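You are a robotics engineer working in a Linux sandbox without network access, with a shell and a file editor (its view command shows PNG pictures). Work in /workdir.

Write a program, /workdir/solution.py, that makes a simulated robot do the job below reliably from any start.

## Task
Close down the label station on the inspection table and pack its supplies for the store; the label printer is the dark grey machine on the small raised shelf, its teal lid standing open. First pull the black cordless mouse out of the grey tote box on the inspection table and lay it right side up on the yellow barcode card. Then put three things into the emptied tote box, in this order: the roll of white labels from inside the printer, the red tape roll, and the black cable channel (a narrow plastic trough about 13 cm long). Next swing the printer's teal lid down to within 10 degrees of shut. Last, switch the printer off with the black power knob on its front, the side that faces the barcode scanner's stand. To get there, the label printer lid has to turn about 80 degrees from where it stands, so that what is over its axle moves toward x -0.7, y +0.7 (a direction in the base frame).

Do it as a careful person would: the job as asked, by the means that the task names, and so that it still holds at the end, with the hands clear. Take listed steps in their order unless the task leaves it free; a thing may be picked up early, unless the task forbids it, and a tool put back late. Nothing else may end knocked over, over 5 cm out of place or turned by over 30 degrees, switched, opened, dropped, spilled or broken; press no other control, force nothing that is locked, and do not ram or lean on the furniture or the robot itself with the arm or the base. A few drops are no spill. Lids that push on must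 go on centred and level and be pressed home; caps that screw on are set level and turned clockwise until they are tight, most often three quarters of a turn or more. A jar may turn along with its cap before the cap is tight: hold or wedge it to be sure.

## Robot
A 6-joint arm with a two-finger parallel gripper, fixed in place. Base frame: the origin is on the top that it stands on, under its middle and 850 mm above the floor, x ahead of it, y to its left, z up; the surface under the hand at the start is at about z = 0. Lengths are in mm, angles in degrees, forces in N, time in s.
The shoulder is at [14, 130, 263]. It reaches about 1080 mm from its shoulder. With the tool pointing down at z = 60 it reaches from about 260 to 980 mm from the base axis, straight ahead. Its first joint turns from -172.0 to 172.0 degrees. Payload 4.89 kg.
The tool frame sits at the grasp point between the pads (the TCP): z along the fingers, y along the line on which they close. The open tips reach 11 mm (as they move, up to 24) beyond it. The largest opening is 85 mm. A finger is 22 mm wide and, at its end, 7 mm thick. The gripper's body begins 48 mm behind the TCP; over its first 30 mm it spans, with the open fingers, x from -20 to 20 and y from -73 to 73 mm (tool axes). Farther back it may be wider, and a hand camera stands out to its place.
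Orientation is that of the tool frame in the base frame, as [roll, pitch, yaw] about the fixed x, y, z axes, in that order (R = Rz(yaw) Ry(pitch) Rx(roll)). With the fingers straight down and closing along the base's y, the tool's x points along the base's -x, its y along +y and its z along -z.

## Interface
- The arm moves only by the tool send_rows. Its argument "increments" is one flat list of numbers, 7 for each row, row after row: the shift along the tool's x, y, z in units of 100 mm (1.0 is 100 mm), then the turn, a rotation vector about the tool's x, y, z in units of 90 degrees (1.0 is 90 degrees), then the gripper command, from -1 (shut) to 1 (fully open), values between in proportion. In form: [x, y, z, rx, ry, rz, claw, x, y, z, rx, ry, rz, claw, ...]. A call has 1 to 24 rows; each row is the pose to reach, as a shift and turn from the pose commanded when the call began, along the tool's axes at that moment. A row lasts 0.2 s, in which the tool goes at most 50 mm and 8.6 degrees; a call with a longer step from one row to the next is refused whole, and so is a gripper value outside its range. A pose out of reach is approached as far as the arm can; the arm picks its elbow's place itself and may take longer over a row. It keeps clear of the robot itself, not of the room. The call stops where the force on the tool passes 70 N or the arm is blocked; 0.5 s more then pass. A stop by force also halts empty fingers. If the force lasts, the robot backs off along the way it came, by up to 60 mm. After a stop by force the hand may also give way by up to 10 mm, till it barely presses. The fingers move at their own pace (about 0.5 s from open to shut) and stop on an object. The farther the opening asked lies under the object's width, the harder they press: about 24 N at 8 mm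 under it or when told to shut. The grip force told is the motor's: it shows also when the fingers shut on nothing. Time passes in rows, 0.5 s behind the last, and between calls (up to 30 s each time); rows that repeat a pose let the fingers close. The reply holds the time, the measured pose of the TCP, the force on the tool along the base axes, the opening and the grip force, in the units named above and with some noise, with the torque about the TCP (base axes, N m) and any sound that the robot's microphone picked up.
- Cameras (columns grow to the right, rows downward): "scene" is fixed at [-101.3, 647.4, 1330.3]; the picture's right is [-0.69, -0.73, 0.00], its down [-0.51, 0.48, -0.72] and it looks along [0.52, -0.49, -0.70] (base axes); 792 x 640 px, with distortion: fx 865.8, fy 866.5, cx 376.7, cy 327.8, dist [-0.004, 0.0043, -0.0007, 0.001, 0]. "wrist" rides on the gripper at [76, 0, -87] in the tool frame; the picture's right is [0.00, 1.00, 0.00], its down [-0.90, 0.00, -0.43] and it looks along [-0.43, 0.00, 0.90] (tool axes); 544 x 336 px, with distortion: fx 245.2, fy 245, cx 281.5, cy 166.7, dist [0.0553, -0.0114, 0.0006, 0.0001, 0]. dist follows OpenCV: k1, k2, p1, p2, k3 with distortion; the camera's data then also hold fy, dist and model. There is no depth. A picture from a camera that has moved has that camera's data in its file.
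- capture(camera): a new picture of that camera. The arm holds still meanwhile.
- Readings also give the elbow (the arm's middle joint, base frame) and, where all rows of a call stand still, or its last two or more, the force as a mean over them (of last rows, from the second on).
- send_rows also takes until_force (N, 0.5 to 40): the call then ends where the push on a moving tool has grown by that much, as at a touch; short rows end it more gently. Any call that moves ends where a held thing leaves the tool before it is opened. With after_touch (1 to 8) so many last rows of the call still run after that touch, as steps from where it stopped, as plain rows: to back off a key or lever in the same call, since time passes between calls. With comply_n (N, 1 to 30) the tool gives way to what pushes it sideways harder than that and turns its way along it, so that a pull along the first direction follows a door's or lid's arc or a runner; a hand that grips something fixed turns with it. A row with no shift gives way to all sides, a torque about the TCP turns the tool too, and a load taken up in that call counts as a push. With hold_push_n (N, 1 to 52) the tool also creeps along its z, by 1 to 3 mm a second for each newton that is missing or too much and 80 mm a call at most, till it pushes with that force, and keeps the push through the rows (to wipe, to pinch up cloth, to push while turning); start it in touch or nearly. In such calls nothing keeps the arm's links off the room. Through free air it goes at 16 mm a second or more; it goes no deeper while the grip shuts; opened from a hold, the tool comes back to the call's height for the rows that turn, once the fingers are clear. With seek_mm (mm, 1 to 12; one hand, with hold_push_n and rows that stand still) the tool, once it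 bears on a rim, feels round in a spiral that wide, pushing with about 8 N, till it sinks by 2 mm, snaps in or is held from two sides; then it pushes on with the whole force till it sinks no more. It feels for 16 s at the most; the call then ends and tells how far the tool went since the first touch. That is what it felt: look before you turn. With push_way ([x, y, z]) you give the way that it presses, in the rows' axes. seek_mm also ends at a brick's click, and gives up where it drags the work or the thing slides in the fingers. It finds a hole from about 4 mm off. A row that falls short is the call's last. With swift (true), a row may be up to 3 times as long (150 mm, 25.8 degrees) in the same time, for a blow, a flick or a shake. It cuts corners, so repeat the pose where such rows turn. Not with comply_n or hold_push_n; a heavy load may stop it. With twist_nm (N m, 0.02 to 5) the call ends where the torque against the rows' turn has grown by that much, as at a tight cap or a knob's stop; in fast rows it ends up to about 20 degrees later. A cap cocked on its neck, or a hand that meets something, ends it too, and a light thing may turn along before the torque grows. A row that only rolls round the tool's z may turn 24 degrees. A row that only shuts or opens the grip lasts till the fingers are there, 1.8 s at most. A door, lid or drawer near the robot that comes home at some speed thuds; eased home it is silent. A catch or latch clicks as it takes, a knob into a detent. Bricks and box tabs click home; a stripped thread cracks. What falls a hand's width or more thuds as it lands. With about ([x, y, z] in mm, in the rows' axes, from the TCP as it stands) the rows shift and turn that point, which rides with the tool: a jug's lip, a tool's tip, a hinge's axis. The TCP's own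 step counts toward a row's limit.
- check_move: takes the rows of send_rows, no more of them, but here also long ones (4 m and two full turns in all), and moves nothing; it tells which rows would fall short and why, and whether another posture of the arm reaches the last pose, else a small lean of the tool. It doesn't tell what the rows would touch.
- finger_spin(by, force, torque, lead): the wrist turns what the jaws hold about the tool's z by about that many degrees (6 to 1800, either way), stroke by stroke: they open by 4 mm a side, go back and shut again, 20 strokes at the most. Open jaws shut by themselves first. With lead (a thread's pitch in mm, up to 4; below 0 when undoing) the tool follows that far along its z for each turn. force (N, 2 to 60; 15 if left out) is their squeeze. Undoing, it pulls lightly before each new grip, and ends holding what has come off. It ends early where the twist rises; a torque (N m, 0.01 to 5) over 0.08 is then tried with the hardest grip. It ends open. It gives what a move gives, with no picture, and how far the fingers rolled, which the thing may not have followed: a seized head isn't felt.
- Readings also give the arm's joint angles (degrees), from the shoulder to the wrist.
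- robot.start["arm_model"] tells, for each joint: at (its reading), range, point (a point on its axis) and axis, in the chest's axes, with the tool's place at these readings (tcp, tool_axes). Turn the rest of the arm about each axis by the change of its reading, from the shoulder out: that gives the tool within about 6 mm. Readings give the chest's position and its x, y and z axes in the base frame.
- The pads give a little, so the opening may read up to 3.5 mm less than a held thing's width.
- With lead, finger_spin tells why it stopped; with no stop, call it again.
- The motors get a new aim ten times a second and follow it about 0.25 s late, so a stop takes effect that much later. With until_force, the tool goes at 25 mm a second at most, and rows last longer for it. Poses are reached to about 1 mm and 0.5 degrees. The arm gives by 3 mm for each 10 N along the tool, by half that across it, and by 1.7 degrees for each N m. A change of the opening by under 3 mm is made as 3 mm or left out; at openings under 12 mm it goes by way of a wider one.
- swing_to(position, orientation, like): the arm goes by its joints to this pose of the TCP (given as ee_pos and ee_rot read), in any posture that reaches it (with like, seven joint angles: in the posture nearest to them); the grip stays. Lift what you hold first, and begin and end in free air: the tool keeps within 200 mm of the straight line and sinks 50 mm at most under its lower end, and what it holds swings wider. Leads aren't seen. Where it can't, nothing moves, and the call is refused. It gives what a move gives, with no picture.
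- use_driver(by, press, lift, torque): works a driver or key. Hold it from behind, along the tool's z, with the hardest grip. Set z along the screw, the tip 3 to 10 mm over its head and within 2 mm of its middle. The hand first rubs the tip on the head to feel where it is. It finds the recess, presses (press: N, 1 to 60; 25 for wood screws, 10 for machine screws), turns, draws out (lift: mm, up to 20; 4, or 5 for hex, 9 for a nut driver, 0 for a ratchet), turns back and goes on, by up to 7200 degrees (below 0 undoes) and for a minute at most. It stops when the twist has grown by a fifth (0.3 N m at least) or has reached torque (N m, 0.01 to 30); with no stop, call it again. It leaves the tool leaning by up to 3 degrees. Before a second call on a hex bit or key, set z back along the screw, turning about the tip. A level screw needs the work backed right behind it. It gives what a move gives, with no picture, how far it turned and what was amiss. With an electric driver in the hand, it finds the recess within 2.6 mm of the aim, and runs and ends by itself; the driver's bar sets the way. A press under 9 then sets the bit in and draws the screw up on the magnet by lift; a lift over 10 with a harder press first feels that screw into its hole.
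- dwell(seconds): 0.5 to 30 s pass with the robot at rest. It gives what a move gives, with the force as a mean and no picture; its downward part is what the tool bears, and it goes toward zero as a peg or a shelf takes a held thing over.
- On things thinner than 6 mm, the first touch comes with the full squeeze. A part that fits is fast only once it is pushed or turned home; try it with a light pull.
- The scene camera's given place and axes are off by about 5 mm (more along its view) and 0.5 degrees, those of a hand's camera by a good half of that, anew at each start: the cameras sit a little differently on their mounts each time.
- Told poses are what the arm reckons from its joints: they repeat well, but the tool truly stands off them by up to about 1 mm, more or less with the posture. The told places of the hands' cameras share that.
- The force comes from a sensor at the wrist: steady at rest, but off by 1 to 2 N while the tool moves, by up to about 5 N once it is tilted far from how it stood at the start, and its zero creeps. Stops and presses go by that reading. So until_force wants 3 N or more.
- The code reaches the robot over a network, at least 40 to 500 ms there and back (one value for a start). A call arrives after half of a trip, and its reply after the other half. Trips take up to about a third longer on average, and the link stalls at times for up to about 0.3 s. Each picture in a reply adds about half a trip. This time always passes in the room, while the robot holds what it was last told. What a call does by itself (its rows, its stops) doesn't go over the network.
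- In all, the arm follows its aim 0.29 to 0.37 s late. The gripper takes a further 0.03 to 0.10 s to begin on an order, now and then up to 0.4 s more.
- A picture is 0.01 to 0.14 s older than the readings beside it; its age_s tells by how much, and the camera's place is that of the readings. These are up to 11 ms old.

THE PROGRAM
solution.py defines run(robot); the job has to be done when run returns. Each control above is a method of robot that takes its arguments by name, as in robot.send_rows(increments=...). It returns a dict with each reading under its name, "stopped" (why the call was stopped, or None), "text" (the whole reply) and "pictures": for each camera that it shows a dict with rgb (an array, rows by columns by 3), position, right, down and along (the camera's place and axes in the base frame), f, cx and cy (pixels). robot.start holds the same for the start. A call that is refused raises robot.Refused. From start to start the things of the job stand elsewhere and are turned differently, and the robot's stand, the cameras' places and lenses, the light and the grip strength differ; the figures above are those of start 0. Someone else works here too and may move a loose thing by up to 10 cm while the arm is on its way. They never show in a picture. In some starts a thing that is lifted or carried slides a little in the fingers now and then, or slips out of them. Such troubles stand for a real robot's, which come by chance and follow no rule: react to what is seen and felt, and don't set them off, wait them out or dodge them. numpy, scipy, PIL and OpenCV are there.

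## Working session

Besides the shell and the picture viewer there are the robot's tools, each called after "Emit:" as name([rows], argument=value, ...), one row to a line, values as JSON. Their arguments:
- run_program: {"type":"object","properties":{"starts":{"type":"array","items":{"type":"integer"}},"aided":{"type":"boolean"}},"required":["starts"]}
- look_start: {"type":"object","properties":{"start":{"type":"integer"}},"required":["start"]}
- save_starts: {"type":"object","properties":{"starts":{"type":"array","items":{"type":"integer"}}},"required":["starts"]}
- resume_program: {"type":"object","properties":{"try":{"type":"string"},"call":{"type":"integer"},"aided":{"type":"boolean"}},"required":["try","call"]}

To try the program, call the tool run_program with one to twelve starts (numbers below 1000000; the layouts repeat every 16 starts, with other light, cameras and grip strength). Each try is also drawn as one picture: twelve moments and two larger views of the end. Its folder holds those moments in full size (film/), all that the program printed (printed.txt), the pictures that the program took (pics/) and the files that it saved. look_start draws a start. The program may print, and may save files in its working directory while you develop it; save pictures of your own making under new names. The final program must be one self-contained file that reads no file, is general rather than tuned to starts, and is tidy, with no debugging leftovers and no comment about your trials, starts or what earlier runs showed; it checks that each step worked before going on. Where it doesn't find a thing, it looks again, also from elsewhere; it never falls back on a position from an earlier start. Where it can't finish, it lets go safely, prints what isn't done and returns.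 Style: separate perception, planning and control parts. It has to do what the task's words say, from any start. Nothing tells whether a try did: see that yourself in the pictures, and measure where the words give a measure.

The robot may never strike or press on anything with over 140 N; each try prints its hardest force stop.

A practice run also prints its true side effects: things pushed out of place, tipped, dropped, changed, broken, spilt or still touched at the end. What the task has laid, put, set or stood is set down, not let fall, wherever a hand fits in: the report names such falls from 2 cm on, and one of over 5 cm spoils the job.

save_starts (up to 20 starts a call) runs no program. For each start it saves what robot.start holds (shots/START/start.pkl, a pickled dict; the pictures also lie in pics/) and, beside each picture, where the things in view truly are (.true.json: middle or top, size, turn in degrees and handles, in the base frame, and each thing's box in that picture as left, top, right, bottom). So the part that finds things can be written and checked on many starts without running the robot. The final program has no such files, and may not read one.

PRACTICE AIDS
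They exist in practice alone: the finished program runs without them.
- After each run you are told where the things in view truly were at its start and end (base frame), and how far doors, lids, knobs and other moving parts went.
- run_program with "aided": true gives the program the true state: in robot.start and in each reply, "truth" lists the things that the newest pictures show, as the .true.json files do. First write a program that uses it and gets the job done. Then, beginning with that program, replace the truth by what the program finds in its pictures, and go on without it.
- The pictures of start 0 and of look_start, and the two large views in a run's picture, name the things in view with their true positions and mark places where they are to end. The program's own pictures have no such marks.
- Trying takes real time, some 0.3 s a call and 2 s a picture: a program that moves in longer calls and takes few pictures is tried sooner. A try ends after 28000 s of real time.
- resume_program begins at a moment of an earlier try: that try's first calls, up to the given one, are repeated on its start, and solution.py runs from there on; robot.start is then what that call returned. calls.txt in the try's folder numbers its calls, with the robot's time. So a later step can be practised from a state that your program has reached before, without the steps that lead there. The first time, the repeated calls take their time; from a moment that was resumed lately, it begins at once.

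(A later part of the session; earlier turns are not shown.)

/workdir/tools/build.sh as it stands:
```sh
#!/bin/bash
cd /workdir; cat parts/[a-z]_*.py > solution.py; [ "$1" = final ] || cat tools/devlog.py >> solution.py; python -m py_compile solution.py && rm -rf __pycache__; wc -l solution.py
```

```bash
cd /workdir && rm -rf /tmp/parts_034 && cp -r parts /tmp/parts_034 && tools/build.sh
```

```text
2136 solution.py
```

Emit:
run_program(starts=[152,153,154,155,156,157,158,159,160,161,162,163])

```text
start 152: the program ran to its end; ended at 365 s after 129 calls; force stops 0; side effects: none; picture: runs/034_start152/film.png
truly, at the start (base frame, mm): cordless mouse middle [445.0, 21.0, 21.0], turned 135.0 degrees; route card middle [347.0, -211.0, 0.0], turned -17.0 degrees; label roll middle [831.0, 39.0, 324.0], turned -135.0 degrees; order 4107 tote box top [445.0, 21.0, 4.0], turned 135.0 degrees; tape roll middle [728.0, -265.0, 10.0], turned 101.0 degrees; cable channel middle [826.0, -170.0, 12.0], turned 179.0 degrees; label printer lid middle [856.0, 13.0, 493.0], turned to 85.0 degrees (shut 0.0, open 85.0); label printer power switch middle [667.0, 104.0, 240.0], turned to 90.0 degrees (shut 0.0, open 90.0); label printer print button middle [656.0, 86.0, 315.0], slid to -0.0 (shut 0.0, open 5.0); barcode scanner middle [546.0, 394.0, 194.0], turned -170.0 degrees
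truly, at the end (base frame, mm): cordless mouse middle [359.0, -219.0, 18.0], turned -75.0 degrees; route card middle [347.0, -211.0, 0.0], turned -17.0 degrees; label roll middle [506.0, -39.0, 43.0], turned -135.0 degrees; order 4107 tote box top [445.0, 21.0, 4.0], turned 135.0 degrees; tape roll middle [394.0, 88.0, 14.0], turned 101.0 degrees; cable channel middle [446.0, 21.0, 16.0], turned 15.0 degrees; label printer lid middle [814.0, 56.0, 362.0], turned to -0.0 degrees (shut 0.0, open 85.0); label printer power switch middle [667.0, 104.0, 240.0], turned to -0.0 degrees (shut 0.0, open 90.0); barcode scanner middle [546.0, 394.0, 194.0], turned -170.0 degrees; tote box middle [445.0, 21.0, 50.0], turned 135.0 degrees; grey holder clamp middle [338.0, -123.0, 41.0], turned to 0.0 degrees (shut 0.0, open 90.0); scanner cord middle [430.0, 427.0, 10.0]; harness connector middle [214.0, -16.0, 11.0], turned 62.0 degrees
truly, parts that move: label printer lid turns from 0 (shut) to 85 (open) degrees: 85 at the start, -0 to 85 on the way, -0 at the end; label printer power switch turns from 0 (shut) to 90 (open) degrees: 90 at the start, -0 to 90 on the way, -0 at the end; label printer print button slides from 0 (shut) to 5 (open) mm: -0 at the start, -0 to -0 on the way, -0 at the end; grey holder clamp turns from 0 (shut) to 90 (open) degrees: 0 at the start, 0 to 0 on the way, 0 at the end; blue holder clamp turns from 0 (shut) to 90 (open) degrees: 0 at the start, 0 to 0 on the way, 0 at the end; scanner trigger slides from 0 (shut) to 5 (open) mm: -0 at the start, -0 to -0 on the way, -0 at the end
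The label station is closed down.
[] calls 129 wall 1026 cpu 36

start 153: the program ran to its end; ended at 335 s after 127 calls; force stops 0; side effects: none; picture: runs/034_start153/film.png
truly, at the start (base frame, mm): cordless mouse middle [330.0, -300.0, 21.0], turned 90.0 degrees; route card middle [101.0, -447.0, 0.0], turned 34.0 degrees; label roll middle [615.0, -560.0, 324.0], turned -180.0 degrees; order 4107 tote box top [330.0, -300.0, 4.0], turned 90.0 degrees; tape roll middle [222.0, -578.0, 10.0], turned 26.0 degrees; cable channel middle [286.0, -659.0, 12.0], turned -176.0 degrees; label printer lid middle [615.0, -596.0, 493.0], turned to 85.0 degrees (shut 0.0, open 85.0); label printer power switch middle [545.0, -398.0, 240.0], turned to 90.0 degrees (shut 0.0, open 90.0)
truly, at the end (base frame, mm): cordless mouse middle [115.0, -444.0, 18.0], turned 109.0 degrees; route card middle [101.0, -447.0, 0.0], turned 34.0 degrees; label roll middle [330.0, -386.0, 44.0], turned 180.0 degrees; order 4107 tote box top [330.0, -300.0, 4.0], turned 90.0 degrees; tape roll middle [320.0, -217.0, 14.0], turned -5.0 degrees; cable channel middle [321.0, -289.0, 16.0], turned -180.0 degrees; label printer lid middle [615.0, -536.0, 362.0], turned to -0.0 degrees (shut 0.0, open 85.0); label printer power switch middle [545.0, -398.0, 240.0], turned to 0.2 degrees (shut 0.0, open 90.0); label printer print button middle [525.0, -403.0, 315.0], slid to -0.0 (shut 0.0, open 5.0); tote box middle [330.0, -300.0, 50.0], turned 90.0 degrees; grey holder clamp middle [152.0, -326.0, 41.0], turned to 0.0 degrees (shut 0.0, open 90.0); barcode scanner middle [664.0, -108.0, 194.0], turned 145.0 degrees; harness connector middle [140.0, -162.0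, 11.0], turned 17.0 degrees
truly, parts that move: label printer lid turns from 0 (shut) to 85 (open) degrees: 85 at the start, -0 to 85 on the way, -0 at the end; label printer power switch turns from 0 (shut) to 90 (open) degrees: 90 at the start, 0.1 to 90 on the way, 0.2 at the end; label printer print button slides from 0 (shut) to 5 (open) mm: -0 at the start, -0 to -0 on the way, -0 at the end; grey holder clamp turns from 0 (shut) to 90 (open) degrees: 0 at the start, 0 to 0 on the way, 0 at the end; blue holder clamp turns from 0 (shut) to 90 (open) degrees: 0 at the start, 0 to 0 on the way, 0 at the end; scanner trigger slides from 0 (shut) to 5 (open) mm: -0 at the start, -0 to -0 on the way, -0 at the end
The label station is closed down.
[] calls 127 wall 1051 cpu 39

start 154: the program ran to its end; ended at 576 s after 199 calls; force stops 0; side effects: none; picture: runs/034_start154/film.png
truly, at the start (base frame, mm): cordless mouse middle [516.0, 21.0, 21.0], turned 135.0 degrees; route card middle [481.0, -279.0, 0.0], turned -3.0 degrees; label roll middle [902.0, 39.0, 324.0], turned -135.0 degrees; order 4107 tote box top [516.0, 21.0, 4.0], turned 135.0 degrees; tape roll middle [869.0, -243.0, 10.0], turned -38.0 degrees; cable channel middle [745.0, -258.0, 12.0], turned -139.0 degrees; label printer lid middle [927.0, 13.0, 493.0], turned to 85.0 degrees (shut 0.0, open 85.0); label printer power switch middle [738.0, 104.0, 240.0], turned to 90.0 degrees (shut 0.0, open 90.0)
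truly, at the end (base frame, mm): cordless mouse middle [480.0, -280.0, 18.0], turned 90.0 degrees; route card middle [479.0, -280.0, 0.0], turned -3.0 degrees; label roll middle [576.0, -38.0, 44.0], turned -135.0 degrees; order 4107 tote box top [517.0, 21.0, 4.0], turned 135.0 degrees; tape roll middle [449.0, 74.0, 14.0], turned 83.0 degrees; cable channel middle [520.0, 33.0, 16.0], turned -105.0 degrees; label printer lid middle [885.0, 56.0, 362.0], turned to -0.0 degrees (shut 0.0, open 85.0); label printer power switch middle [738.0, 104.0, 240.0], turned to -0.0 degrees (shut 0.0, open 90.0); label printer print button middle [727.0, 86.0, 315.0], slid to -0.0 (shut 0.0, open 5.0); tote box middle [517.0, 21.0, 50.0], turned 135.0 degrees; barcode scanner middle [617.0, 394.0, 194.0], turned -170.0 degrees; grey holder clamp middle [409.0, -123.0, 41.0], turned to 0.0 degrees (shut 0.0, open 90.0); harness connector middle [284.0, -16.0, 11.0], turned 62.0 degrees
truly, parts that move: label printer lid turns from 0 (shut) to 85 (open) degrees: 85 at the start, -0 to 85 on the way, -0 at the end; label printer power switch turns from 0 (shut) to 90 (open) degrees: 90 at the start, 0 to 90 on the way, -0 at the end; label printer print button slides from 0 (shut) to 5 (open) mm: -0 at the start, -0 to -0 on the way, -0 at the end; grey holder clamp turns from 0 (shut) to 90 (open) degrees: 0 at the start, 0 to 0 on the way, 0 at the end; blue holder clamp turns from 0 (shut) to 90 (open) degrees: 0 at the start, 0 to 0 on the way, 0 at the end; scanner trigger slides from 0 (shut) to 5 (open) mm: -0 at the start, -0 to -0 on the way, -0 at the end
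slip mouse
slip mouse
The label station is closed down.
[] calls 199 wall 1824 cpu 108

start 155: the program ran to its end; ended at 416 s after 141 calls; force stops 0; side effects: none; picture: runs/034_start155/film.png
truly, at the start (base frame, mm): cordless mouse middle [300.0, 380.0, 21.0], turned -180.0 degrees; route card middle [342.0, 111.0, 0.0], turned -9.0 degrees; label roll middle [560.0, 665.0, 324.0], turned -90.0 degrees; order 4107 tote box top [300.0, 380.0, 4.0], turned -180.0 degrees; tape roll middle [402.0, 193.0, 10.0], turned 4.0 degrees; cable channel middle [757.0, 398.0, 12.0], turned -106.0 degrees; label printer lid middle [596.0, 665.0, 493.0], turned to 85.0 degrees (shut 0.0, open 85.0); label printer power switch middle [398.0, 595.0, 240.0], turned to 90.0 degrees (shut 0.0, open 90.0)
truly, at the end (base frame, mm): cordless mouse middle [353.0, 95.0, 18.0], turned 80.0 degrees; route card middle [342.0, 111.0, 0.0], turned -9.0 degrees; label roll middle [374.0, 381.0, 44.0], turned -90.0 degrees; order 4107 tote box top [300.0, 380.0, 4.0], turned -180.0 degrees; tape roll middle [217.0, 370.0, 14.0], turned 67.0 degrees; cable channel middle [288.0, 401.0, 16.0], turned 120.0 degrees; label printer lid middle [536.0, 665.0, 362.0], turned to -0.0 degrees (shut 0.0, open 85.0); label printer power switch middle [398.0, 595.0, 240.0], turned to -0.0 degrees (shut 0.0, open 90.0); label printer print button middle [403.0, 575.0, 315.0], slid to -0.0 (shut 0.0, open 5.0); tote box middle [300.0, 380.0, 50.0], turned -180.0 degrees; barcode scanner middle [108.0, 714.0, 194.0], turned -125.0 degrees; grey holder clamp middle [326.0, 202.0, 41.0], turned to 0.0 degrees (shut 0.0, open 90.0); harness connector middle [162.0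, 190.0, 11.0], turned 107.0 degrees
truly, parts that move: label printer lid turns from 0 (shut) to 85 (open) degrees: 85 at the start, -0 to 85 on the way, -0 at the end; label printer power switch turns from 0 (shut) to 90 (open) degrees: 90 at the start, -0 to 90 on the way, -0 at the end; label printer print button slides from 0 (shut) to 5 (open) mm: -0 at the start, -0 to -0 on the way, -0 at the end; grey holder clamp turns from 0 (shut) to 90 (open) degrees: 0 at the start, 0 to 0 on the way, 0 at the end; scanner trigger slides from 0 (shut) to 5 (open) mm: -0 at the start, -0 to -0 on the way, -0 at the end
The label station is closed down.
[] calls 141 wall 1188 cpu 50

start 156: the program ran to its end; ended at 345 s after 129 calls; force stops 0; side effects: none; picture: runs/034_start156/film.png
truly, at the start (base frame, mm): cordless mouse middle [445.0, -49.0, 21.0], turned 135.0 degrees; route card middle [347.0, -401.0, 0.0], turned 138.0 degrees; label roll middle [831.0, -32.0, 324.0], turned -135.0 degrees; order 4107 tote box top [445.0, -49.0, 4.0], turned 135.0 degrees; tape roll middle [648.0, -236.0, 10.0], turned -50.0 degrees; cable channel middle [825.0, -295.0, 12.0], turned -150.0 degrees; label printer lid middle [856.0, -57.0, 493.0], turned to 85.0 degrees (shut 0.0, open 85.0); label printer power switch middle [667.0, 33.0, 240.0], turned to 90.0 degrees (shut 0.0, open 90.0)
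truly, at the end (base frame, mm): cordless mouse middle [350.0, -403.0, 18.0], turned 48.0 degrees; route card middle [347.0, -401.0, 0.0], turned 138.0 degrees; label roll middle [498.0, -103.0, 43.0], turned -135.0 degrees; order 4107 tote box top [445.0, -49.0, 4.0], turned 135.0 degrees; tape roll middle [394.0, 16.0, 14.0], turned 6.0 degrees; cable channel middle [442.0, -46.0, 16.0], turned -165.0 degrees; label printer lid middle [814.0, -15.0, 362.0], turned to -0.0 degrees (shut 0.0, open 85.0); label printer power switch middle [667.0, 33.0, 240.0], turned to 0.0 degrees (shut 0.0, open 90.0); label printer print button middle [656.0, 16.0, 315.0], slid to -0.0 (shut 0.0, open 5.0); tote box middle [445.0, -49.0, 50.0], turned 135.0 degrees; barcode scanner middle [546.0, 323.0, 194.0], turned -170.0 degrees; grey holder clamp middle [338.0, -194.0, 41.0], turned to 0.0 degrees (shut 0.0, open 90.0); harness connector middle [214.0, -86.0, 11.0], turned 62.0 degrees
truly, parts that move: label printer lid turns from 0 (shut) to 85 (open) degrees: 85 at the start, -0 to 85 on the way, -0 at the end; label printer power switch turns from 0 (shut) to 90 (open) degrees: 90 at the start, -0 to 90 on the way, 0 at the end; label printer print button slides from 0 (shut) to 5 (open) mm: -0 at the start, -0 to -0 on the way, -0 at the end; grey holder clamp turns from 0 (shut) to 90 (open) degrees: 0 at the start, 0 to 0 on the way, 0 at the end; blue holder clamp turns from 0 (shut) to 90 (open) degrees: 0 at the start, 0 to 0 on the way, 0 at the end; scanner trigger slides from 0 (shut) to 5 (open) mm: -0 at the start, -0 to -0 on the way, -0 at the end
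The label station is closed down.
[] calls 129 wall 1017 cpu 39

start 157: the program ran to its end; ended at 444 s after 159 calls; force stops 0; side effects: none; picture: runs/034_start157/film.png
truly, at the start (base frame, mm): cordless mouse middle [445.0, -50.0, 21.0], turned 135.0 degrees; route card middle [565.0, -407.0, 0.0], turned 105.0 degrees; label roll middle [831.0, -32.0, 324.0], turned -135.0 degrees; order 4107 tote box top [445.0, -50.0, 4.0], turned 135.0 degrees; tape roll middle [680.0, -162.0, 10.0], turned -59.0 degrees; cable channel middle [856.0, -250.0, 12.0], turned -169.0 degrees; label printer lid middle [856.0, -57.0, 493.0], turned to 85.0 degrees (shut 0.0, open 85.0); label printer power switch middle [667.0, 33.0, 240.0], turned to 90.0 degrees (shut 0.0, open 90.0)
truly, at the end (base frame, mm): cordless mouse middle [565.0, -406.0, 18.0], turned -165.0 degrees; route card middle [565.0, -407.0, 0.0], turned 106.0 degrees; label roll middle [500.0, -104.0, 44.0], turned -136.0 degrees; order 4107 tote box top [445.0, -50.0, 4.0], turned 135.0 degrees; tape roll middle [385.0, 11.0, 14.0], turned -26.0 degrees; cable channel middle [449.0, -39.0, 16.0], turned 75.0 degrees; label printer lid middle [814.0, -15.0, 362.0], turned to -0.0 degrees (shut 0.0, open 85.0); label printer power switch middle [667.0, 33.0, 240.0], turned to -0.0 degrees (shut 0.0, open 90.0); label printer print button middle [656.0, 16.0, 315.0], slid to -0.0 (shut 0.0, open 5.0); tote box middle [445.0, -50.0, 50.0], turned 135.0 degrees; barcode scanner middle [546.0, 323.0, 194.0], turned -170.0 degrees; grey holder clamp middle [338.0, -194.0, 41.0], turned to 0.0 degrees (shut 0.0, open 90.0); harness connector middle [214.0, -86.0, 11.0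], turned 62.0 degrees
truly, parts that move: label printer lid turns from 0 (shut) to 85 (open) degrees: 85 at the start, -0 to 85 on the way, -0 at the end; label printer power switch turns from 0 (shut) to 90 (open) degrees: 90 at the start, -0 to 90 on the way, -0 at the end; label printer print button slides from 0 (shut) to 5 (open) mm: -0 at the start, -0 to -0 on the way, -0 at the end; grey holder clamp turns from 0 (shut) to 90 (open) degrees: 0 at the start, 0 to 0 on the way, 0 at the end; blue holder clamp turns from 0 (shut) to 90 (open) degrees: 0 at the start, 0 to 0 on the way, 0 at the end; scanner trigger slides from 0 (shut) to 5 (open) mm: -0 at the start, -0 to -0 on the way, -0 at the end
slip mouse
slip label roll
The label station is closed down.
[] calls 159 wall 1464 cpu 45

start 158: the program ran to its end; ended at 373 s after 133 calls; force stops 0; side effects: none; picture: runs/034_start158/film.png
truly, at the start (base frame, mm): cordless mouse middle [445.0, 21.0, 21.0], turned 135.0 degrees; route card middle [614.0, -307.0, 0.0], turned -130.0 degrees; label roll middle [831.0, 39.0, 324.0], turned -135.0 degrees; order 4107 tote box top [445.0, 21.0, 4.0], turned 135.0 degrees; tape roll middle [724.0, -133.0, 10.0], turned 49.0 degrees; cable channel middle [848.0, -257.0, 12.0], turned 164.0 degrees; label printer lid middle [856.0, 13.0, 493.0], turned to 85.0 degrees (shut 0.0, open 85.0); label printer power switch middle [667.0, 104.0, 240.0], turned to 90.0 degrees (shut 0.0, open 90.0)
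truly, at the end (base frame, mm): cordless mouse middle [613.0, -304.0, 18.0], turned 140.0 degrees; route card middle [614.0, -307.0, 0.0], turned -130.0 degrees; label roll middle [505.0, -40.0, 44.0], turned -135.0 degrees; order 4107 tote box top [445.0, 21.0, 4.0], turned 135.0 degrees; tape roll middle [393.0, 88.0, 14.0], turned 112.0 degrees; cable channel middle [437.0, 21.0, 16.0], turned -167.0 degrees; label printer lid middle [814.0, 56.0, 362.0], turned to -0.0 degrees (shut 0.0, open 85.0); label printer power switch middle [667.0, 104.0, 240.0], turned to 0.3 degrees (shut 0.0, open 90.0); label printer print button middle [656.0, 86.0, 315.0], slid to -0.0 (shut 0.0, open 5.0); tote box middle [445.0, 21.0, 50.0], turned 135.0 degrees; barcode scanner middle [546.0, 394.0, 194.0], turned -170.0 degrees; grey holder clamp middle [338.0, -123.0, 41.0], turned to 0.0 degrees (shut 0.0, open 90.0); harness connector middle [214.0, -16.0, 11.0], turned 62.0 degrees
truly, parts that move: label printer lid turns from 0 (shut) to 85 (open) degrees: 85 at the start, -0 to 85 on the way, -0 at the end; label printer power switch turns from 0 (shut) to 90 (open) degrees: 90 at the start, 0.3 to 90 on the way, 0.3 at the end; label printer print button slides from 0 (shut) to 5 (open) mm: -0 at the start, -0 to -0 on the way, -0 at the end; grey holder clamp turns from 0 (shut) to 90 (open) degrees: 0 at the start, 0 to 0 on the way, 0 at the end; scanner trigger slides from 0 (shut) to 5 (open) mm: -0 at the start, -0 to -0 on the way, -0 at the end
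The label station is closed down.
[] calls 133 wall 1174 cpu 37

start 159: the program ran to its end; ended at 372 s after 139 calls; force stops 0; side effects: none; picture: runs/034_start159/film.png
truly, at the start (base frame, mm): cordless mouse middle [445.0, -50.0, 21.0], turned 135.0 degrees; route card middle [402.0, -359.0, 0.0], turned 107.0 degrees; label roll middle [831.0, -32.0, 324.0], turned -135.0 degrees; order 4107 tote box top [445.0, -50.0, 4.0], turned 135.0 degrees; tape roll middle [622.0, -246.0, 10.0], turned -45.0 degrees; cable channel middle [844.0, -368.0, 12.0], turned -14.0 degrees; label printer lid middle [856.0, -57.0, 493.0], turned to 85.0 degrees (shut 0.0, open 85.0); label printer power switch middle [667.0, 33.0, 240.0], turned to 90.0 degrees (shut 0.0, open 90.0)
truly, at the end (base frame, mm): cordless mouse middle [403.0, -360.0, 18.0], turned -163.0 degrees; route card middle [402.0, -359.0, 0.0], turned 107.0 degrees; label roll middle [507.0, -111.0, 44.0], turned -135.0 degrees; order 4107 tote box top [445.0, -50.0, 4.0], turned 135.0 degrees; tape roll middle [393.0, 17.0, 14.0], turned 15.0 degrees; cable channel middle [445.0, -52.0, 16.0], turned 16.0 degrees; label printer lid middle [814.0, -15.0, 362.0], turned to -0.0 degrees (shut 0.0, open 85.0); label printer power switch middle [667.0, 33.0, 240.0], turned to -0.0 degrees (shut 0.0, open 90.0); label printer print button middle [656.0, 16.0, 315.0], slid to -0.0 (shut 0.0, open 5.0); tote box middle [445.0, -50.0, 50.0], turned 135.0 degrees; grey holder clamp middle [338.0, -194.0, 41.0], turned to 0.0 degrees (shut 0.0, open 90.0); barcode scanner middle [546.0, 323.0, 194.0], turned -170.0 degrees; harness connector middle [214.0, -86.0, 11.0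], turned 62.0 degrees
truly, parts that move: label printer lid turns from 0 (shut) to 85 (open) degrees: 85 at the start, -0 to 85 on the way, -0 at the end; label printer power switch turns from 0 (shut) to 90 (open) degrees: 90 at the start, -0 to 90 on the way, -0 at the end; label printer print button slides from 0 (shut) to 5 (open) mm: -0 at the start, -0 to -0 on the way, -0 at the end; grey holder clamp turns from 0 (shut) to 90 (open) degrees: 0 at the start, 0 to 0 on the way, 0 at the end; blue holder clamp turns from 0 (shut) to 90 (open) degrees: 0 at the start, 0 to 0 on the way, 0 at the end; scanner trigger slides from 0 (shut) to 5 (open) mm: -0 at the start, -0 to -0 on the way, -0 at the end
The label station is closed down.
[] calls 139 wall 1111 cpu 47

start 160: the program ran to its end; ended at 378 s after 141 calls; force stops 0; side effects: none; picture: runs/034_start160/film.png
truly, at the start (base frame, mm): cordless mouse middle [516.0, 21.0, 21.0], turned 135.0 degrees; route card middle [456.0, -289.0, 0.0], turned -36.0 degrees; label roll middle [902.0, 39.0, 324.0], turned -135.0 degrees; order 4107 tote box top [516.0, 21.0, 4.0], turned 135.0 degrees; tape roll middle [600.0, -198.0, 10.0], turned 146.0 degrees; cable channel middle [912.0, -146.0, 12.0], turned -59.0 degrees; label printer lid middle [927.0, 13.0, 493.0], turned to 85.0 degrees (shut 0.0, open 85.0); label printer power switch middle [738.0, 104.0, 240.0], turned to 90.0 degrees (shut 0.0, open 90.0)
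truly, at the end (base frame, mm): cordless mouse middle [457.0, -290.0, 18.0], turned 54.0 degrees; route card middle [456.0, -289.0, 0.0], turned -36.0 degrees; label roll middle [576.0, -38.0, 44.0], turned -135.0 degrees; order 4107 tote box top [516.0, 21.0, 4.0], turned 135.0 degrees; tape roll middle [450.0, 74.0, 14.0], turned 150.0 degrees; cable channel middle [503.0, 23.0, 16.0], turned -135.0 degrees; label printer lid middle [885.0, 56.0, 362.0], turned to -0.0 degrees (shut 0.0, open 85.0); label printer power switch middle [738.0, 104.0, 240.0], turned to 0.0 degrees (shut 0.0, open 90.0); label printer print button middle [727.0, 86.0, 315.0], slid to -0.0 (shut 0.0, open 5.0); tote box middle [516.0, 21.0, 50.0], turned 135.0 degrees; grey holder clamp middle [409.0, -123.0, 41.0], turned to 0.0 degrees (shut 0.0, open 90.0); barcode scanner middle [617.0, 394.0, 194.0], turned -170.0 degrees; harness connector middle [284.0, -16.0, 11.0], turned 62.0 degrees
truly, parts that move: label printer lid turns from 0 (shut) to 85 (open) degrees: 85 at the start, -0 to 85 on the way, -0 at the end; label printer power switch turns from 0 (shut) to 90 (open) degrees: 90 at the start, -0 to 90 on the way, 0 at the end; label printer print button slides from 0 (shut) to 5 (open) mm: -0 at the start, -0 to -0 on the way, -0 at the end; grey holder clamp turns from 0 (shut) to 90 (open) degrees: 0 at the start, 0 to 0 on the way, 0 at the end; blue holder clamp turns from 0 (shut) to 90 (open) degrees: 0 at the start, 0 to 0 on the way, 0 at the end; scanner trigger slides from 0 (shut) to 5 (open) mm: -0 at the start, -0 to -0 on the way, -0 at the end
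slip mouse
The label station is closed down.
[] calls 141 wall 1208 cpu 38

start 161: the program ran to its end; ended at 388 s after 137 calls; force stops 0; side effects: none; picture: runs/034_start161/film.png
truly, at the start (base frame, mm): cordless mouse middle [300.0, 330.0, 21.0], turned 180.0 degrees; route card middle [404.0, 6.0, 0.0], turned -108.0 degrees; label roll middle [560.0, 615.0, 324.0], turned -90.0 degrees; order 4107 tote box top [300.0, 330.0, 4.0], turned 180.0 degrees; tape roll middle [596.0, 212.0, 10.0], turned -55.0 degrees; cable channel middle [674.0, 374.0, 12.0], turned 119.0 degrees; label printer lid middle [597.0, 615.0, 493.0], turned to 85.0 degrees (shut 0.0, open 85.0); label printer power switch middle [398.0, 545.0, 240.0], turned to 90.0 degrees (shut 0.0, open 90.0)
truly, at the end (base frame, mm): cordless mouse middle [405.0, 8.0, 18.0], turned 163.0 degrees; route card middle [404.0, 6.0, 0.0], turned -108.0 degrees; label roll middle [398.0, 329.0, 44.0], turned -90.0 degrees; order 4107 tote box top [300.0, 330.0, 4.0], turned 180.0 degrees; tape roll middle [215.0, 319.0, 14.0], turned -115.0 degrees; cable channel middle [292.0, 344.0, 16.0], turned 119.0 degrees; label printer lid middle [537.0, 615.0, 362.0], turned to -0.0 degrees (shut 0.0, open 85.0); label printer power switch middle [398.0, 545.0, 240.0], turned to 0.0 degrees (shut 0.0, open 90.0); label printer print button middle [403.0, 525.0, 315.0], slid to -0.0 (shut 0.0, open 5.0); tote box middle [300.0, 330.0, 50.0], turned 180.0 degrees; barcode scanner middle [108.0, 664.0, 194.0], turned -125.0 degrees; grey holder clamp middle [326.0, 152.0, 41.0], turned to 0.0 degrees (shut 0.0, open 90.0); harness connector middle [162.0, 140.0, 11.0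], turned 107.0 degrees
truly, parts that move: label printer lid turns from 0 (shut) to 85 (open) degrees: 85 at the start, -0 to 85 on the way, -0 at the end; label printer power switch turns from 0 (shut) to 90 (open) degrees: 90 at the start, -0 to 90 on the way, 0 at the end; label printer print button slides from 0 (shut) to 5 (open) mm: -0 at the start, -0 to -0 on the way, -0 at the end; grey holder clamp turns from 0 (shut) to 90 (open) degrees: 0 at the start, 0 to 0 on the way, 0 at the end; blue holder clamp turns from 0 (shut) to 90 (open) degrees: 0 at the start, 0 to 0 on the way, 0 at the end; scanner trigger slides from 0 (shut) to 5 (open) mm: -0 at the start, -0 to -0 on the way, -0 at the end
slip label roll
The label station is closed down.
[] calls 137 wall 1147 cpu 40

start 162: the program ran to its end; ended at 487 s after 167 calls; force stops 0; side effects: mouse was dropped, not set down; picture: runs/034_start162/film.png
truly, at the start (base frame, mm): cordless mouse middle [330.0, -250.0, 21.0], turned 90.0 degrees; route card middle [94.0, -495.0, 0.0], turned 52.0 degrees; label roll middle [615.0, -510.0, 324.0], turned -180.0 degrees; order 4107 tote box top [330.0, -250.0, 4.0], turned 90.0 degrees; tape roll middle [372.0, -472.0, 10.0], turned -94.0 degrees; cable channel middle [373.0, -653.0, 12.0], turned 93.0 degrees; label printer lid middle [615.0, -546.0, 493.0], turned to 85.0 degrees (shut 0.0, open 85.0); label printer power switch middle [545.0, -348.0, 240.0], turned to 90.0 degrees (shut 0.0, open 90.0)
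truly, at the end (base frame, mm): cordless mouse middle [92.0, -496.0, 18.0], turned -54.0 degrees; route card middle [92.0, -496.0, 0.0], turned 52.0 degrees; label roll middle [307.0, -338.0, 44.0], turned 177.0 degrees; order 4107 tote box top [311.0, -254.0, 4.0], turned 87.0 degrees; tape roll middle [327.0, -177.0, 14.0], turned -97.0 degrees; cable channel middle [323.0, -261.0, 16.0], turned -33.0 degrees; label printer lid middle [615.0, -486.0, 362.0], turned to -0.0 degrees (shut 0.0, open 85.0); label printer power switch middle [545.0, -348.0, 240.0], turned to 0.0 degrees (shut 0.0, open 90.0); label printer print button middle [525.0, -353.0, 315.0], slid to -0.0 (shut 0.0, open 5.0); tote box middle [311.0, -254.0, 50.0], turned 87.0 degrees; grey holder clamp middle [152.0, -276.0, 41.0], turned to 0.0 degrees (shut 0.0, open 90.0); barcode scanner middle [664.0, -57.0, 194.0], turned 145.0 degrees; harness connector middle [140.0, -112.0, 11.0], turned 17.0 degrees
truly, parts that move: label printer lid turns from 0 (shut) to 85 (open) degrees: 85 at the start, -0 to 85 on the way, -0 at the end; label printer power switch turns from 0 (shut) to 90 (open) degrees: 90 at the start, -0 to 90 on the way, 0 at the end; label printer print button slides from 0 (shut) to 5 (open) mm: -0 at the start, -0 to -0 on the way, -0 at the end; grey holder clamp turns from 0 (shut) to 90 (open) degrees: 0 at the start, 0 to 0 on the way, 0 at the end; blue holder clamp turns from 0 (shut) to 90 (open) degrees: 0 at the start, 0 to 0 on the way, 0 at the end; scanner trigger slides from 0 (shut) to 5 (open) mm: -0 at the start, -0 to -0 on the way, -0 at the end
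slip mouse
The label station is closed down.
[] calls 167 wall 1456 cpu 56

start 163: the program ran to its end; ended at 385 s after 139 calls; force stops 0; side effects: none; picture: runs/034_start163/film.png
truly, at the start (base frame, mm): cordless mouse middle [516.0, 21.0, 21.0], turned 135.0 degrees; route card middle [549.0, -290.0, 0.0], turned -112.0 degrees; label roll middle [902.0, 39.0, 324.0], turned -135.0 degrees; order 4107 tote box top [516.0, 21.0, 4.0], turned 135.0 degrees; tape roll middle [728.0, -86.0, 10.0], turned -43.0 degrees; cable channel middle [838.0, -260.0, 12.0], turned 153.0 degrees; label printer lid middle [927.0, 13.0, 493.0], turned to 85.0 degrees (shut 0.0, open 85.0); label printer power switch middle [738.0, 104.0, 240.0], turned to 90.0 degrees (shut 0.0, open 90.0)
truly, at the end (base frame, mm): cordless mouse middle [549.0, -288.0, 18.0], turned 158.0 degrees; route card middle [549.0, -290.0, 0.0], turned -112.0 degrees; label roll middle [575.0, -39.0, 44.0], turned -135.0 degrees; order 4107 tote box top [516.0, 21.0, 4.0], turned 135.0 degrees; tape roll middle [463.0, 89.0, 14.0], turned -13.0 degrees; cable channel middle [507.0, 14.0, 16.0], turned 15.0 degrees; label printer lid middle [885.0, 56.0, 362.0], turned to -0.0 degrees (shut 0.0, open 85.0); label printer power switch middle [738.0, 104.0, 240.0], turned to -0.0 degrees (shut 0.0, open 90.0); label printer print button middle [727.0, 86.0, 315.0], slid to -0.0 (shut 0.0, open 5.0); tote box middle [516.0, 21.0, 50.0], turned 135.0 degrees; barcode scanner middle [617.0, 394.0, 194.0], turned -170.0 degrees; grey holder clamp middle [409.0, -123.0, 41.0], turned to 0.0 degrees (shut 0.0, open 90.0); harness connector middle [284.0, -16.0,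 11.0], turned 62.0 degrees
truly, parts that move: label printer lid turns from 0 (shut) to 85 (open) degrees: 85 at the start, -0 to 85 on the way, -0 at the end; label printer power switch turns from 0 (shut) to 90 (open) degrees: 90 at the start, -0 to 90 on the way, -0 at the end; label printer print button slides from 0 (shut) to 5 (open) mm: -0 at the start, -0 to -0 on the way, -0 at the end; grey holder clamp turns from 0 (shut) to 90 (open) degrees: 0 at the start, 0 to 0 on the way, 0 at the end; blue holder clamp turns from 0 (shut) to 90 (open) degrees: 0 at the start, 0 to 0 on the way, 0 at the end; scanner trigger slides from 0 (shut) to 5 (open) mm: -0 at the start, -0 to -0 on the way, -0 at the end
The label station is closed down.
[] calls 139 wall 1162 cpu 41
```

```bash
cd /workdir && awk '/plan_pick mouse/{f=1} f' runs/034_start162/log.txt | grep -v "red tape roll\|cable channel\|clutter" | head -90 | cut -c1-210
```

```text
[14] plan_pick mouse tilt 20 cost 9.0 (-260.2,-276.2,28.7|90,t20) False 1.4s
[15] _send t=42 n=24  (-224.3,-300.0,166.0|116,t14) err=1.1 F=[-0.1, -0.3, 0.0] gap=82.1   0.0s
[16] _send t=44 n=6  (-259.8,-276.7,163.5|90,t20) err=0.7 F=[0.3, -0.3, 0.5] gap=82.1   0.0s
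[17] picture wrist eye (-259.2,-237.1,267.7|0,t5) 0.0s
[17] still_there tote box True q=(0.86, np.float64(0.56), array([3.8, 2. ])) 0.0s
[17] sightings mouse (-259.5,-284.3,4.0|-90,t0)1.00/1.0 (-259.5,-284.3,4.0|90,t0)1.00/1.0 (-259.2,-243.5,4.0|90,t0)0.67/0.8#1 0.8s
[17] plan_pick mouse tilt 20 cost 7.4 (-259.5,-275.7,28.7|90,t20) False 1.5s
[18] _send t=49 n=3  (-259.7,-275.6,163.6|90,t20) err=0.2 F=[0.2, -0.3, 0.4] gap=82.1   0.0s
[19] _send t=55 n=24 {'until_force': 8} (-259.1,-275.5,29.1|90,t20) err=0.6 F=[0.8, 0.3, 0.6] gap=82.1   0.0s
[20] _send t=57 n=3  (-258.9,-275.7,29.5|90,t20) err=0.5 F=[-0.1, 0.3, 1.9] gap=59.9   0.0s
[21] _send t=60 n=8  (-259.8,-275.9,61.6|90,t20) err=0.9 F=[0.4, 0.2, -0.7] gap=52.0   0.0s
[22] _send t=62 n=8  (-259.9,-275.8,163.8|90,t20) err=0.4 F=[0.6, 0.1, -1.0] gap=52.0   0.0s
[23] _send t=68 n=24  (-190.4,-356.7,164.0|166,t4) err=0.6 F=[2.0, 0.8, 0.4] gap=52.0   0.0s
[24] _send t=74 n=24  (-131.3,-443.4,186.9|-119,t17) err=0.7 F=[0.3, 0.6, -1.1] gap=52.0   0.0s
[25] _send t=80 n=24  (-84.0,-531.4,229.9|-36,t34) err=1.0 F=[0.1, 0.2, -0.8] gap=52.0   0.0s
[26] _send t=82 n=7  (-75.0,-546.2,240.2|-21,t38) err=0.5 F=[-0.1, 0.8, -1.1] gap=52.0   0.0s
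[27] picture wrist eye (-13.3,-520.4,329.7|-123,t32) 0.0s
[27] sightings barcode card (-15.0,-520.6,-0.0|-38,t0)1.00/1.0 (-15.0,-520.6,-0.0|142,t0)1.00/1.0 (-29.7,-539.6,0.0|142,t0)0.36/0.7 0.2s
[28] _send t=86 n=13  (-11.8,-528.1,161.5|-68,t20) err=0.9 F=[-0.5, 0.3, -0.2] gap=0.0 stopped in row 12: the held thing left the tool; the commanded pose is now  ['heard: thud'] 0.0s
[29] _send t=88 n=3  (-11.8,-528.1,161.4|-68,t20) err=0.1 F=[-0.6, 0.2, -0.3] gap=72.0   0.0s
[29] SLIP mouse at (-11.8,-528.1,161.4|-68,t20)
[30] _send t=89 n=4  (-22.2,-492.8,225.5|-73,t22) err=0.6 F=[-0.4, 0.5, -0.3] gap=72.0   0.0s
[31] picture wrist eye (-12.1,-528.5,330.5|-163,t4) 0.0s
[31] sightings mouse (30.1,-549.3,-0.0|71,t0)1.00/1.0#1 (46.1,-580.7,-0.0|162,t0)0.34/1.0#1 (34.1,-537.7,-0.0|71,t0)0.27/1.0#1 0.1s
[31] plan_pick mouse tilt -32 cost 14.3 (42.1,-514.0,29.1|71,t32) False 2.7s
[32] _send t=94 n=3  (-22.1,-492.9,225.4|-73,t22) err=0.2 F=[-0.5, 0.4, -0.4] gap=82.1   0.0s
[32] plan_pick mouse tilt -32 cost 14.3 (42.1,-514.0,29.1|71,t32) False 2.5s
[33] _send t=102 n=24  (43.1,-462.0,172.0|138,t27) err=0.7 F=[0.1, 0.5, 0.4] gap=82.1   0.0s
[34] _send t=106 n=13  (64.6,-445.8,143.5|71,t32) err=0.5 F=[-0.1, 0.4, 0.1] gap=82.1   0.0s
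[35] picture wrist eye (99.2,-345.2,176.4|-18,t57) 0.0s
[35] sightings mouse (30.8,-549.0,0.0|72,t0)0.73/1.0#1 (30.8,-549.0,0.0|72,t0)0.73/1.0#1 (45.3,-527.8,0.0|126,t0)0.33/1.0#1 0.2s
[35] plan_pick mouse tilt -32 cost 13.2 (42.1,-514.0,29.1|71,t32) False 1.4s
[36] _send t=109 n=3  (65.4,-446.8,144.3|72,t32) err=1.0 F=[0.8, 0.9, -0.1] gap=82.1   0.0s
[37] _send t=116 n=24 {'until_force': 8} (41.3,-513.8,28.7|71,t32) err=0.9 F=[0.6, 0.5, 0.6] gap=82.1   0.0s
[38] _send t=118 n=3  (41.3,-513.7,29.0|71,t32) err=0.3 F=[0.6, 0.5, 0.4] gap=60.5   0.0s
[39] _send t=120 n=9  (47.8,-497.1,57.7|72,t32) err=0.1 F=[0.4, 0.7, -1.4] gap=60.5   0.0s
[40] _send t=122 n=8  (64.5,-446.1,143.8|71,t32) err=0.4 F=[0.3, 0.6, -1.6] gap=60.5   0.0s
[41] _send t=129 n=24  (49.3,-540.5,229.3|-179,t37) err=0.9 F=[0.4, 0.5, -1.3] gap=60.5   0.0s
[42] _send t=131 n=6  (43.4,-554.5,240.5|-165,t38) err=1.1 F=[0.2, 0.3, -0.9] gap=60.5   0.0s
[43] picture wrist eye (-15.2,-521.0,329.0|117,t32) 0.0s
[43] sightings barcode card (-15.2,-521.8,-0.0|-38,t0)1.00/1.0 (-15.2,-521.8,-0.0|142,t0)1.00/1.0 (-24.9,-530.3,0.0|120,t0)0.50/1.0 0.1s
[44] _send t=136 n=18  (60.7,-425.0,170.7|-129,t86) err=0.6 F=[2.7, 1.7, 0.4] gap=60.5   0.0s
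[45] picture wrist eye (109.6,-362.9,249.9|141,t61) 0.0s
[45] still_there barcode card True q=(0.0, np.float64(0.0), array([0., 0.])) 0.0s
[46] _send t=143 n=24 {'until_force': 8} (-15.1,-523.1,103.8|-129,t86) err=1.3 F=[3.1, 1.4, 0.3] gap=60.5   0.0s
[47] _send t=145 n=3 {'until_force': 8} (-22.9,-530.9,96.8|-129,t86) err=0.7 F=[3.4, 0.9, 0.1] gap=60.5   0.0s
[48] _send t=147 n=22 {'until_force': 5} (-23.0,-530.6,85.8|-131,t86) err=30.6 F=[2.4, 1.3, 2.0] gap=60.5 stopped in row 8: the force on the tool changed by as much as was asked; th  0.0s
[49] _send t=149 n=3  (-23.0,-530.5,85.7|-131,t86) err=0.1 F=[2.8, 0.9, 1.3] gap=72.4   0.0s
[50] _send t=152 n=13  (10.6,-489.0,118.5|-126,t86) err=0.4 F=[2.4, 2.3, 0.5] gap=72.4   0.0s
[51] _send t=154 n=6  (60.5,-425.0,171.0|-124,t86) err=0.7 F=[2.4, 1.7, 0.8] gap=72.4   0.0s
[51] set_down True 0.4s
[52] _send t=157 n=10  (30.1,-503.6,203.1|-157,t41) err=1.1 F=[1.8, 0.8, 0.4] gap=72.4   0.0s
[53] picture wrist eye (24.0,-492.4,313.7|119,t17) 0.0s
[53] sightings mouse (-16.0,-519.0,-0.0|53,t0)1.00/1.0 (-8.8,-509.5,-0.0|54,t0)0.44/0.9 (-188.7,-369.0,4.0|-3,t0)0.37/0.5 0.2s
[54] _send t=159 n=3  (30.1,-503.6,203.0|-157,t41) err=0.1 F=[2.0, 0.8, 0.4] gap=82.4   0.0s
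[54] plan_pick mouse tilt 20 cost 3.2 (-13.9,-516.3,24.7|-127,t20) False 2.0s
[55] _send t=164 n=8  (-14.2,-515.4,159.8|-127,t20) err=1.0 F=[0.8, -0.1, 0.1] gap=82.4   0.0s
[56] picture wrist eye (-38.4,-546.8,263.7|143,t6) 0.0s
[56] still_there tote box True q=(0.9, np.float64(0.09), array([6.8, 1.3])) 0.0s
[56] sightings mouse (-15.7,-518.7,-0.0|53,t0)1.00/1.0 (-15.7,-518.7,-0.0|53,t0)1.00/1.0 (-5.2,-523.1,-0.0|73,t0)0.32/1.0 0.1s
[56] plan_pick mouse tilt 20 cost 2.7 (-13.6,-516.0,24.7|-127,t20) False 1.8s
[57] _send t=167 n=3  (-13.2,-516.2,160.0|-127,t20) err=0.5 F=[0.5, 0.6, -0.3] gap=82.4   0.0s
[58] _send t=174 n=24 {'until_force': 8} (-13.9,-516.5,24.6|-126,t20) err=0.6 F=[0.4, 0.6, 0.7] gap=82.4   0.0s
[59] _send t=175 n=3  (-13.6,-516.3,24.9|-126,t20) err=0.5 F=[0.6, 0.4, 2.4] gap=59.9   0.0s
[60] _send t=178 n=8  (-14.2,-516.2,58.1|-127,t20) err=0.7 F=[0.6, 0.9, -1.5] gap=59.9   0.0s
[61] _send t=180 n=8  (-13.8,-515.9,159.5|-127,t20) err=0.3 F=[0.7, 0.4, -1.1] gap=59.9   0.0s
[62] _send t=183 n=10  (51.3,-532.9,241.5|-145,t38) err=0.3 F=[-0.4, 1.1, -1.4] gap=59.9   0.0s
[63] picture wrist eye (-15.2,-521.6,330.0|137,t32) 0.0s
[63] sightings barcode card (-13.7,-523.0,-0.0|-38,t0)1.00/1.0 (-13.7,-523.0,-0.0|142,t0)1.00/1.0 (-23.7,-530.9,0.0|118,t0)0.47/1.0 0.2s
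[64] _send t=190 n=24  (-43.7,-483.5,152.7|-53,t20) err=0.4 F=[-1.0, -0.1, -0.7] gap=59.9   0.0s
[65] picture wrist eye (-19.8,-515.8,256.8|-143,t6) 0.0s
[65] still_there barcode card True q=(0.0, np.float64(0.0), array([0., 0.])) 0.0s
[66] _send t=196 n=22 {'until_force': 8} (-16.0,-520.6,39.8|-54,t20) err=0.4 F=[-0.6, -0.1, -0.8] gap=59.9   0.0s
[67] _send t=199 n=23 {'until_force': 5} (-16.1,-519.8,25.3|-54,t20) err=27.6 F=[-1.4, -0.1, -0.1] gap=59.9 stopped in row 10: the force on the tool changed by as much as was asked; t  0.0s
[68] _send t=200 n=3  (-16.1,-519.8,25.2|-53,t20) err=0.1 F=[-0.9, 0.3, 0.1] gap=72.0   0.0s
[69] _send t=204 n=12  (-26.2,-505.9,76.2|-53,t20) err=0.7 F=[-0.7, 0.1, -0.3] gap=72.0   0.0s
[70] _send t=206 n=6  (-43.8,-482.9,153.3|-53,t20) err=0.9 F=[-0.6, 0.0, -0.7] gap=72.0   0.0s
[70] set_down True 0.3s
[71] _send t=207 n=4  (-34.9,-493.8,225.9|-54,t21) err=1.0 F=[-0.6, 0.0, -0.5] gap=72.0   0.0s
[72] picture wrist eye (-13.5,-524.9,331.0|-143,t4) 0.0s
[72] sightings mouse (-13.4,-522.6,1.0|126,t0)1.00/1.0 (-13.4,-522.7,-0.0|126,t0)1.00/1.0 (-14.1,-521.6,0.0|126,t0)1.00/1.0 0.1s
[72] stray_yellow 0.0 0.0s
[73] _send t=211 n=12  (-283.1,-259.0,314.4|-53,t22) err=1.2 F=[-1.4, -0.2, 0.0] gap=72.0   0.0s
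[74] picture wrist eye (-260.8,-288.7,419.2|-143,t4) 0.0s
[74] sightings tote box (-256.2,-303.5,0.0|177,t0)0.85/0.9 (-254.8,-298.5,-0.0|174,t0)0.83/0.9 (-260.4,-294.1,0.0|2,t0)0.65/0.9 1.4s
[75] _send t=215 n=3  (-283.0,-259.0,314.4|-53,t22) err=0.1 F=[-1.1, -0.3, -0.1] gap=82.1   0.0s
[76] _send t=219 n=17  (-201.1,-89.3,480.3|-0,t68) err=1.4 F=[-1.4, -0.2, 0.7] gap=82.1   0.0s
[77] _send t=228 n=23 {'until_force': 15} (-57.9,0.3,408.8|0,t62) err=0.4 F=[-2.9, -0.4, 0.5] gap=82.1   0.0s
[78] picture wrist eye (-96.6,-6.3,512.9|-86,t36) 0.0s
[78] search roll (-1.0,-0.2,285.5|0,t0)0.42/1.0 (70.8,55.7,285.5|90,t0)0.21/1.0 (32.5,78.4,285.5|84,t0)0.19/0.9 0.2s
```

```bash
cd /workdir && ls runs/034_start162 | head -20; grep -l "t8[0-9]) err" runs/0[23]*/log.txt; echo; grep -n "DROP mouse\|SLIP mouse\|set_down\|until_force': 5\|sightings mouse" runs/030_start103/log.txt | head -14 | cut -c1-170; echo;  grep -n "SLIP mouse\|set_down\|until_force': 5\|sightings mouse" runs/034_start154/log.txt | head -24 | cut -c1-150
```

```text
calls.txt
film
film.png
log.txt
pics
printed.txt
solution.py
runs/020_start48/log.txt
runs/020_start50/log.txt
runs/020_start51/log.txt
runs/020_start52/log.txt
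runs/020_start53/log.txt
runs/020_start57/log.txt
runs/020_start58/log.txt
runs/020_start59/log.txt
runs/020_start62/log.txt
runs/021_start101/log.txt
runs/021_start102/log.txt
runs/021_start103/log.txt
runs/021_start104/log.txt
runs/021_start105/log.txt
runs/021_start106/log.txt
runs/021_start110/log.txt
runs/021_start113/log.txt
runs/021_start114/log.txt
runs/022_start115/log.txt
runs/022_start116/log.txt
runs/022_start119/log.txt
runs/023_start112/log.txt
runs/023_start117/log.txt
runs/023_start120/log.txt
runs/023_start123/log.txt
runs/024_start128/log.txt
runs/024_start129/log.txt
runs/024_start130/log.txt
runs/024_start131/log.txt
runs/024_start132/log.txt
runs/024_start133/log.txt
runs/024_start135/log.txt
runs/024_start136/log.txt
runs/024_start137/log.txt
runs/024_start138/log.txt
runs/027_start130/log.txt
runs/028_start142/log.txt
runs/028_start144/log.txt
runs/028_start145/log.txt
runs/028_start146/log.txt
runs/028_start147/log.txt
runs/028_start149/log.txt
runs/028_start151/log.txt
runs/030_start101/log.txt
runs/030_start102/log.txt
runs/030_start103/log.txt
runs/030_start104/log.txt
runs/030_start105/log.txt
runs/030_start106/log.txt
runs/030_start109/log.txt
runs/030_start110/log.txt
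runs/030_start113/log.txt
runs/030_start114/log.txt
runs/034_start152/log.txt
runs/034_start153/log.txt
runs/034_start154/log.txt
runs/034_start155/log.txt
runs/034_start156/log.txt
runs/034_start157/log.txt
runs/034_start158/log.txt
runs/034_start159/log.txt
runs/034_start160/log.txt
runs/034_start162/log.txt
runs/034_start163/log.txt

28:[13] sightings mouse (-260.2,-285.2,4.0|90,t0)1.00/1.0 (-260.4,-340.3,4.0|90,t0)0.73/0.7 (-260.2,-244.0,4.0|90,t0)0.60/0.8#1 1.0s
39:[18] sightings mouse (-260.4,-285.1,4.0|-90,t0)1.00/1.0 (-260.4,-285.1,4.0|90,t0)1.00/1.0 (-260.0,-335.8,4.0|91,t0)0.65/0.8 0.7s
56:[28] DROP mouse at (-46.6,-540.6,131.1|-150,t10)
59:[31] SLIP mouse at (-46.2,-540.4,119.3|-150,t10)
62:[33] sightings mouse (-49.1,-542.3,0.0|30,t0)1.00/1.0 (-37.5,-535.7,-0.0|30,t0)0.33/1.0 (263.9,-438.2,0.0|12,t0)0.27/0.7 0.1s
70:[36] sightings mouse (-49.0,-542.0,0.0|30,t0)1.00/1.0 (-49.0,-542.0,-0.0|30,t0)1.00/1.0 (-56.9,-546.5,-0.0|30,t0)0.48/1.0 0.1s
88:[47] _send t=122 n=22 {'until_force': 5} (-46.2,-542.2,22.8|-150,t0) err=27.7 F=[0.6, -0.6, 0.8] gap=60.1 stopped in row 9: the force on the tool changed by as much as
92:[50] set_down True 0.3s
95:[52] sightings mouse (-46.5,-542.3,1.0|30,t0)1.00/1.0 (-46.5,-542.3,0.0|30,t0)1.00/1.0 (-35.3,-536.0,-0.0|30,t0)0.33/1.0 0.1s
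280:[170] _send t=508 n=23 {'until_force': 5} (-341.6,-276.8,26.7|-30,t20) err=28.1 F=[0.9, -1.0, 0.3] gap=66.0 stopped in row 9: the force on the tool changed by as much
284:[173] set_down True 0.4s
345:[212] _send t=633 n=22 {'until_force': 5} (-259.8,-303.4,29.9|-90,t10) err=27.5 F=[0.0, -0.6, 0.4] gap=26.0 stopped in row 10: the force on the tool changed by as muc
349:[215] set_down True 0.4s

26:[11] sightings mouse (-259.6,-285.6,4.0|90,t0)1.00/1.0 (-259.5,-340.6,4.0|90,t0)0.65/0.7 (-259.9,-244.5,4.0|90,t0)0.62/0.8#1 0.8s
37:[16] sightings mouse (-259.4,-285.2,4.0|90,t0)1.00/1.0 (-259.4,-285.1,4.0|90,t0)1.00/1.0 (-260.2,-244.6,4.0|91,t0)0.61/0.8#1 0.7s
47:[23] SLIP mouse at (-160.2,-370.1,178.5|78,t17)
50:[25] sightings mouse (-183.7,-287.1,4.0|49,t0)1.00/0.9#1 (-156.1,-316.4,4.0|50,t0)0.69/0.5 (-178.0,-317.4,4.0|0,t0)0.36/0.7#1 0.9s
57:[27] sightings mouse (-184.9,-285.8,4.0|50,t0)1.00/1.0#1 (-184.9,-285.7,4.0|50,t0)1.00/1.0#1 (-147.2,-280.9,4.0|141,t0)0.35/0.7 0.8s
65:[31] sightings mouse (-185.0,-286.1,4.0|50,t0)1.00/1.0#1 (-185.0,-286.1,4.0|50,t0)1.00/1.0#1 (-148.6,-271.5,4.0|152,t0)0.35/0.7 0.6s
82:[42] _send t=109 n=22 {'until_force': 5} (-82.1,-551.9,28.5|-108,t10) err=28.8 F=[-0.4, -0.1, 0.4] gap=60.0 stopped in row 10: the force on the too
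86:[45] set_down True 0.3s
89:[47] sightings mouse (-72.5,-522.4,-0.0|72,t0)1.00/1.0#1 (-72.5,-522.4,0.0|72,t0)1.00/1.0#1 (265.2,-438.9,0.0|11,t0)0.44/0.5 0.1s
96:[50] sightings mouse (-72.3,-521.9,-0.0|72,t0)1.00/1.0#1 (-72.3,-521.9,-0.0|72,t0)1.00/1.0#1 (-182.6,-366.5,4.0|-180,t0)0.46/0.4 0.3s
105:[56] SLIP mouse at (-105.6,-625.3,143.3|-107,t32)
108:[58] sightings mouse (-85.4,-627.4,0.0|105,t0)1.00/1.0#1 (-79.9,-646.9,0.0|106,t0)0.44/1.0#1 (-77.3,-656.8,0.0|105,t0)0.31/1.0#1 0.1s
115:[61] sightings mouse (-85.3,-627.8,0.0|-74,t0)1.00/1.0#1 (-85.3,-627.8,-0.0|106,t0)1.00/1.0#1 (-248.8,-486.3,-0.0|120,t0)0.70/0.4 0.1s
121:[64] sightings mouse (-85.6,-625.9,0.0|-75,t0)0.73/1.0#1 (-85.6,-625.8,-0.0|106,t0)0.73/1.0#1 (-89.4,-612.3,-0.0|106,t0)0.31/1.0#1 0.2s
139:[76] _send t=236 n=23 {'until_force': 5} (-71.5,-510.9,85.7|91,t86) err=30.4 F=[-1.0, 2.2, 1.4] gap=60.0 stopped in row 9: the force on the tool c
143:[79] set_down True 0.5s
146:[81] sightings mouse (-75.6,-518.5,0.0|89,t0)0.98/1.0 (-188.0,-167.6,0.0|0,t0)0.72/0.3 (-75.5,-512.9,-0.0|89,t0)0.30/1.0 0.3s
153:[84] sightings mouse (-75.4,-518.9,0.0|89,t0)0.94/1.0 (-75.4,-518.9,-0.0|89,t0)0.94/1.0 (-61.4,-510.9,-0.0|115,t0)0.20/1.0#1 0.1s
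173:[97] set_down True 0.3s
176:[99] sightings mouse (-72.0,-524.6,1.0|45,t0)1.00/1.0 (-72.0,-524.6,-0.0|45,t0)1.00/1.0 (-72.1,-524.7,0.0|45,t0)1.00/1.0 0.3s
202:[116] _send t=356 n=23 {'until_force': 5} (-176.1,-284.7,81.0|-0,t0) err=34.5 F=[-0.7, 0.2, -1.7] gap=60.0 stopped in row 7: the force on the tool
206:[119] set_down True 1.8s
240:[139] _send t=423 n=22 {'until_force': 5} (-342.3,-294.3,25.8|-150,t10) err=28.3 F=[-0.2, -0.5, 0.6] gap=67.3 stopped in row 9: the force on the t
244:[142] set_down True 0.5s
```

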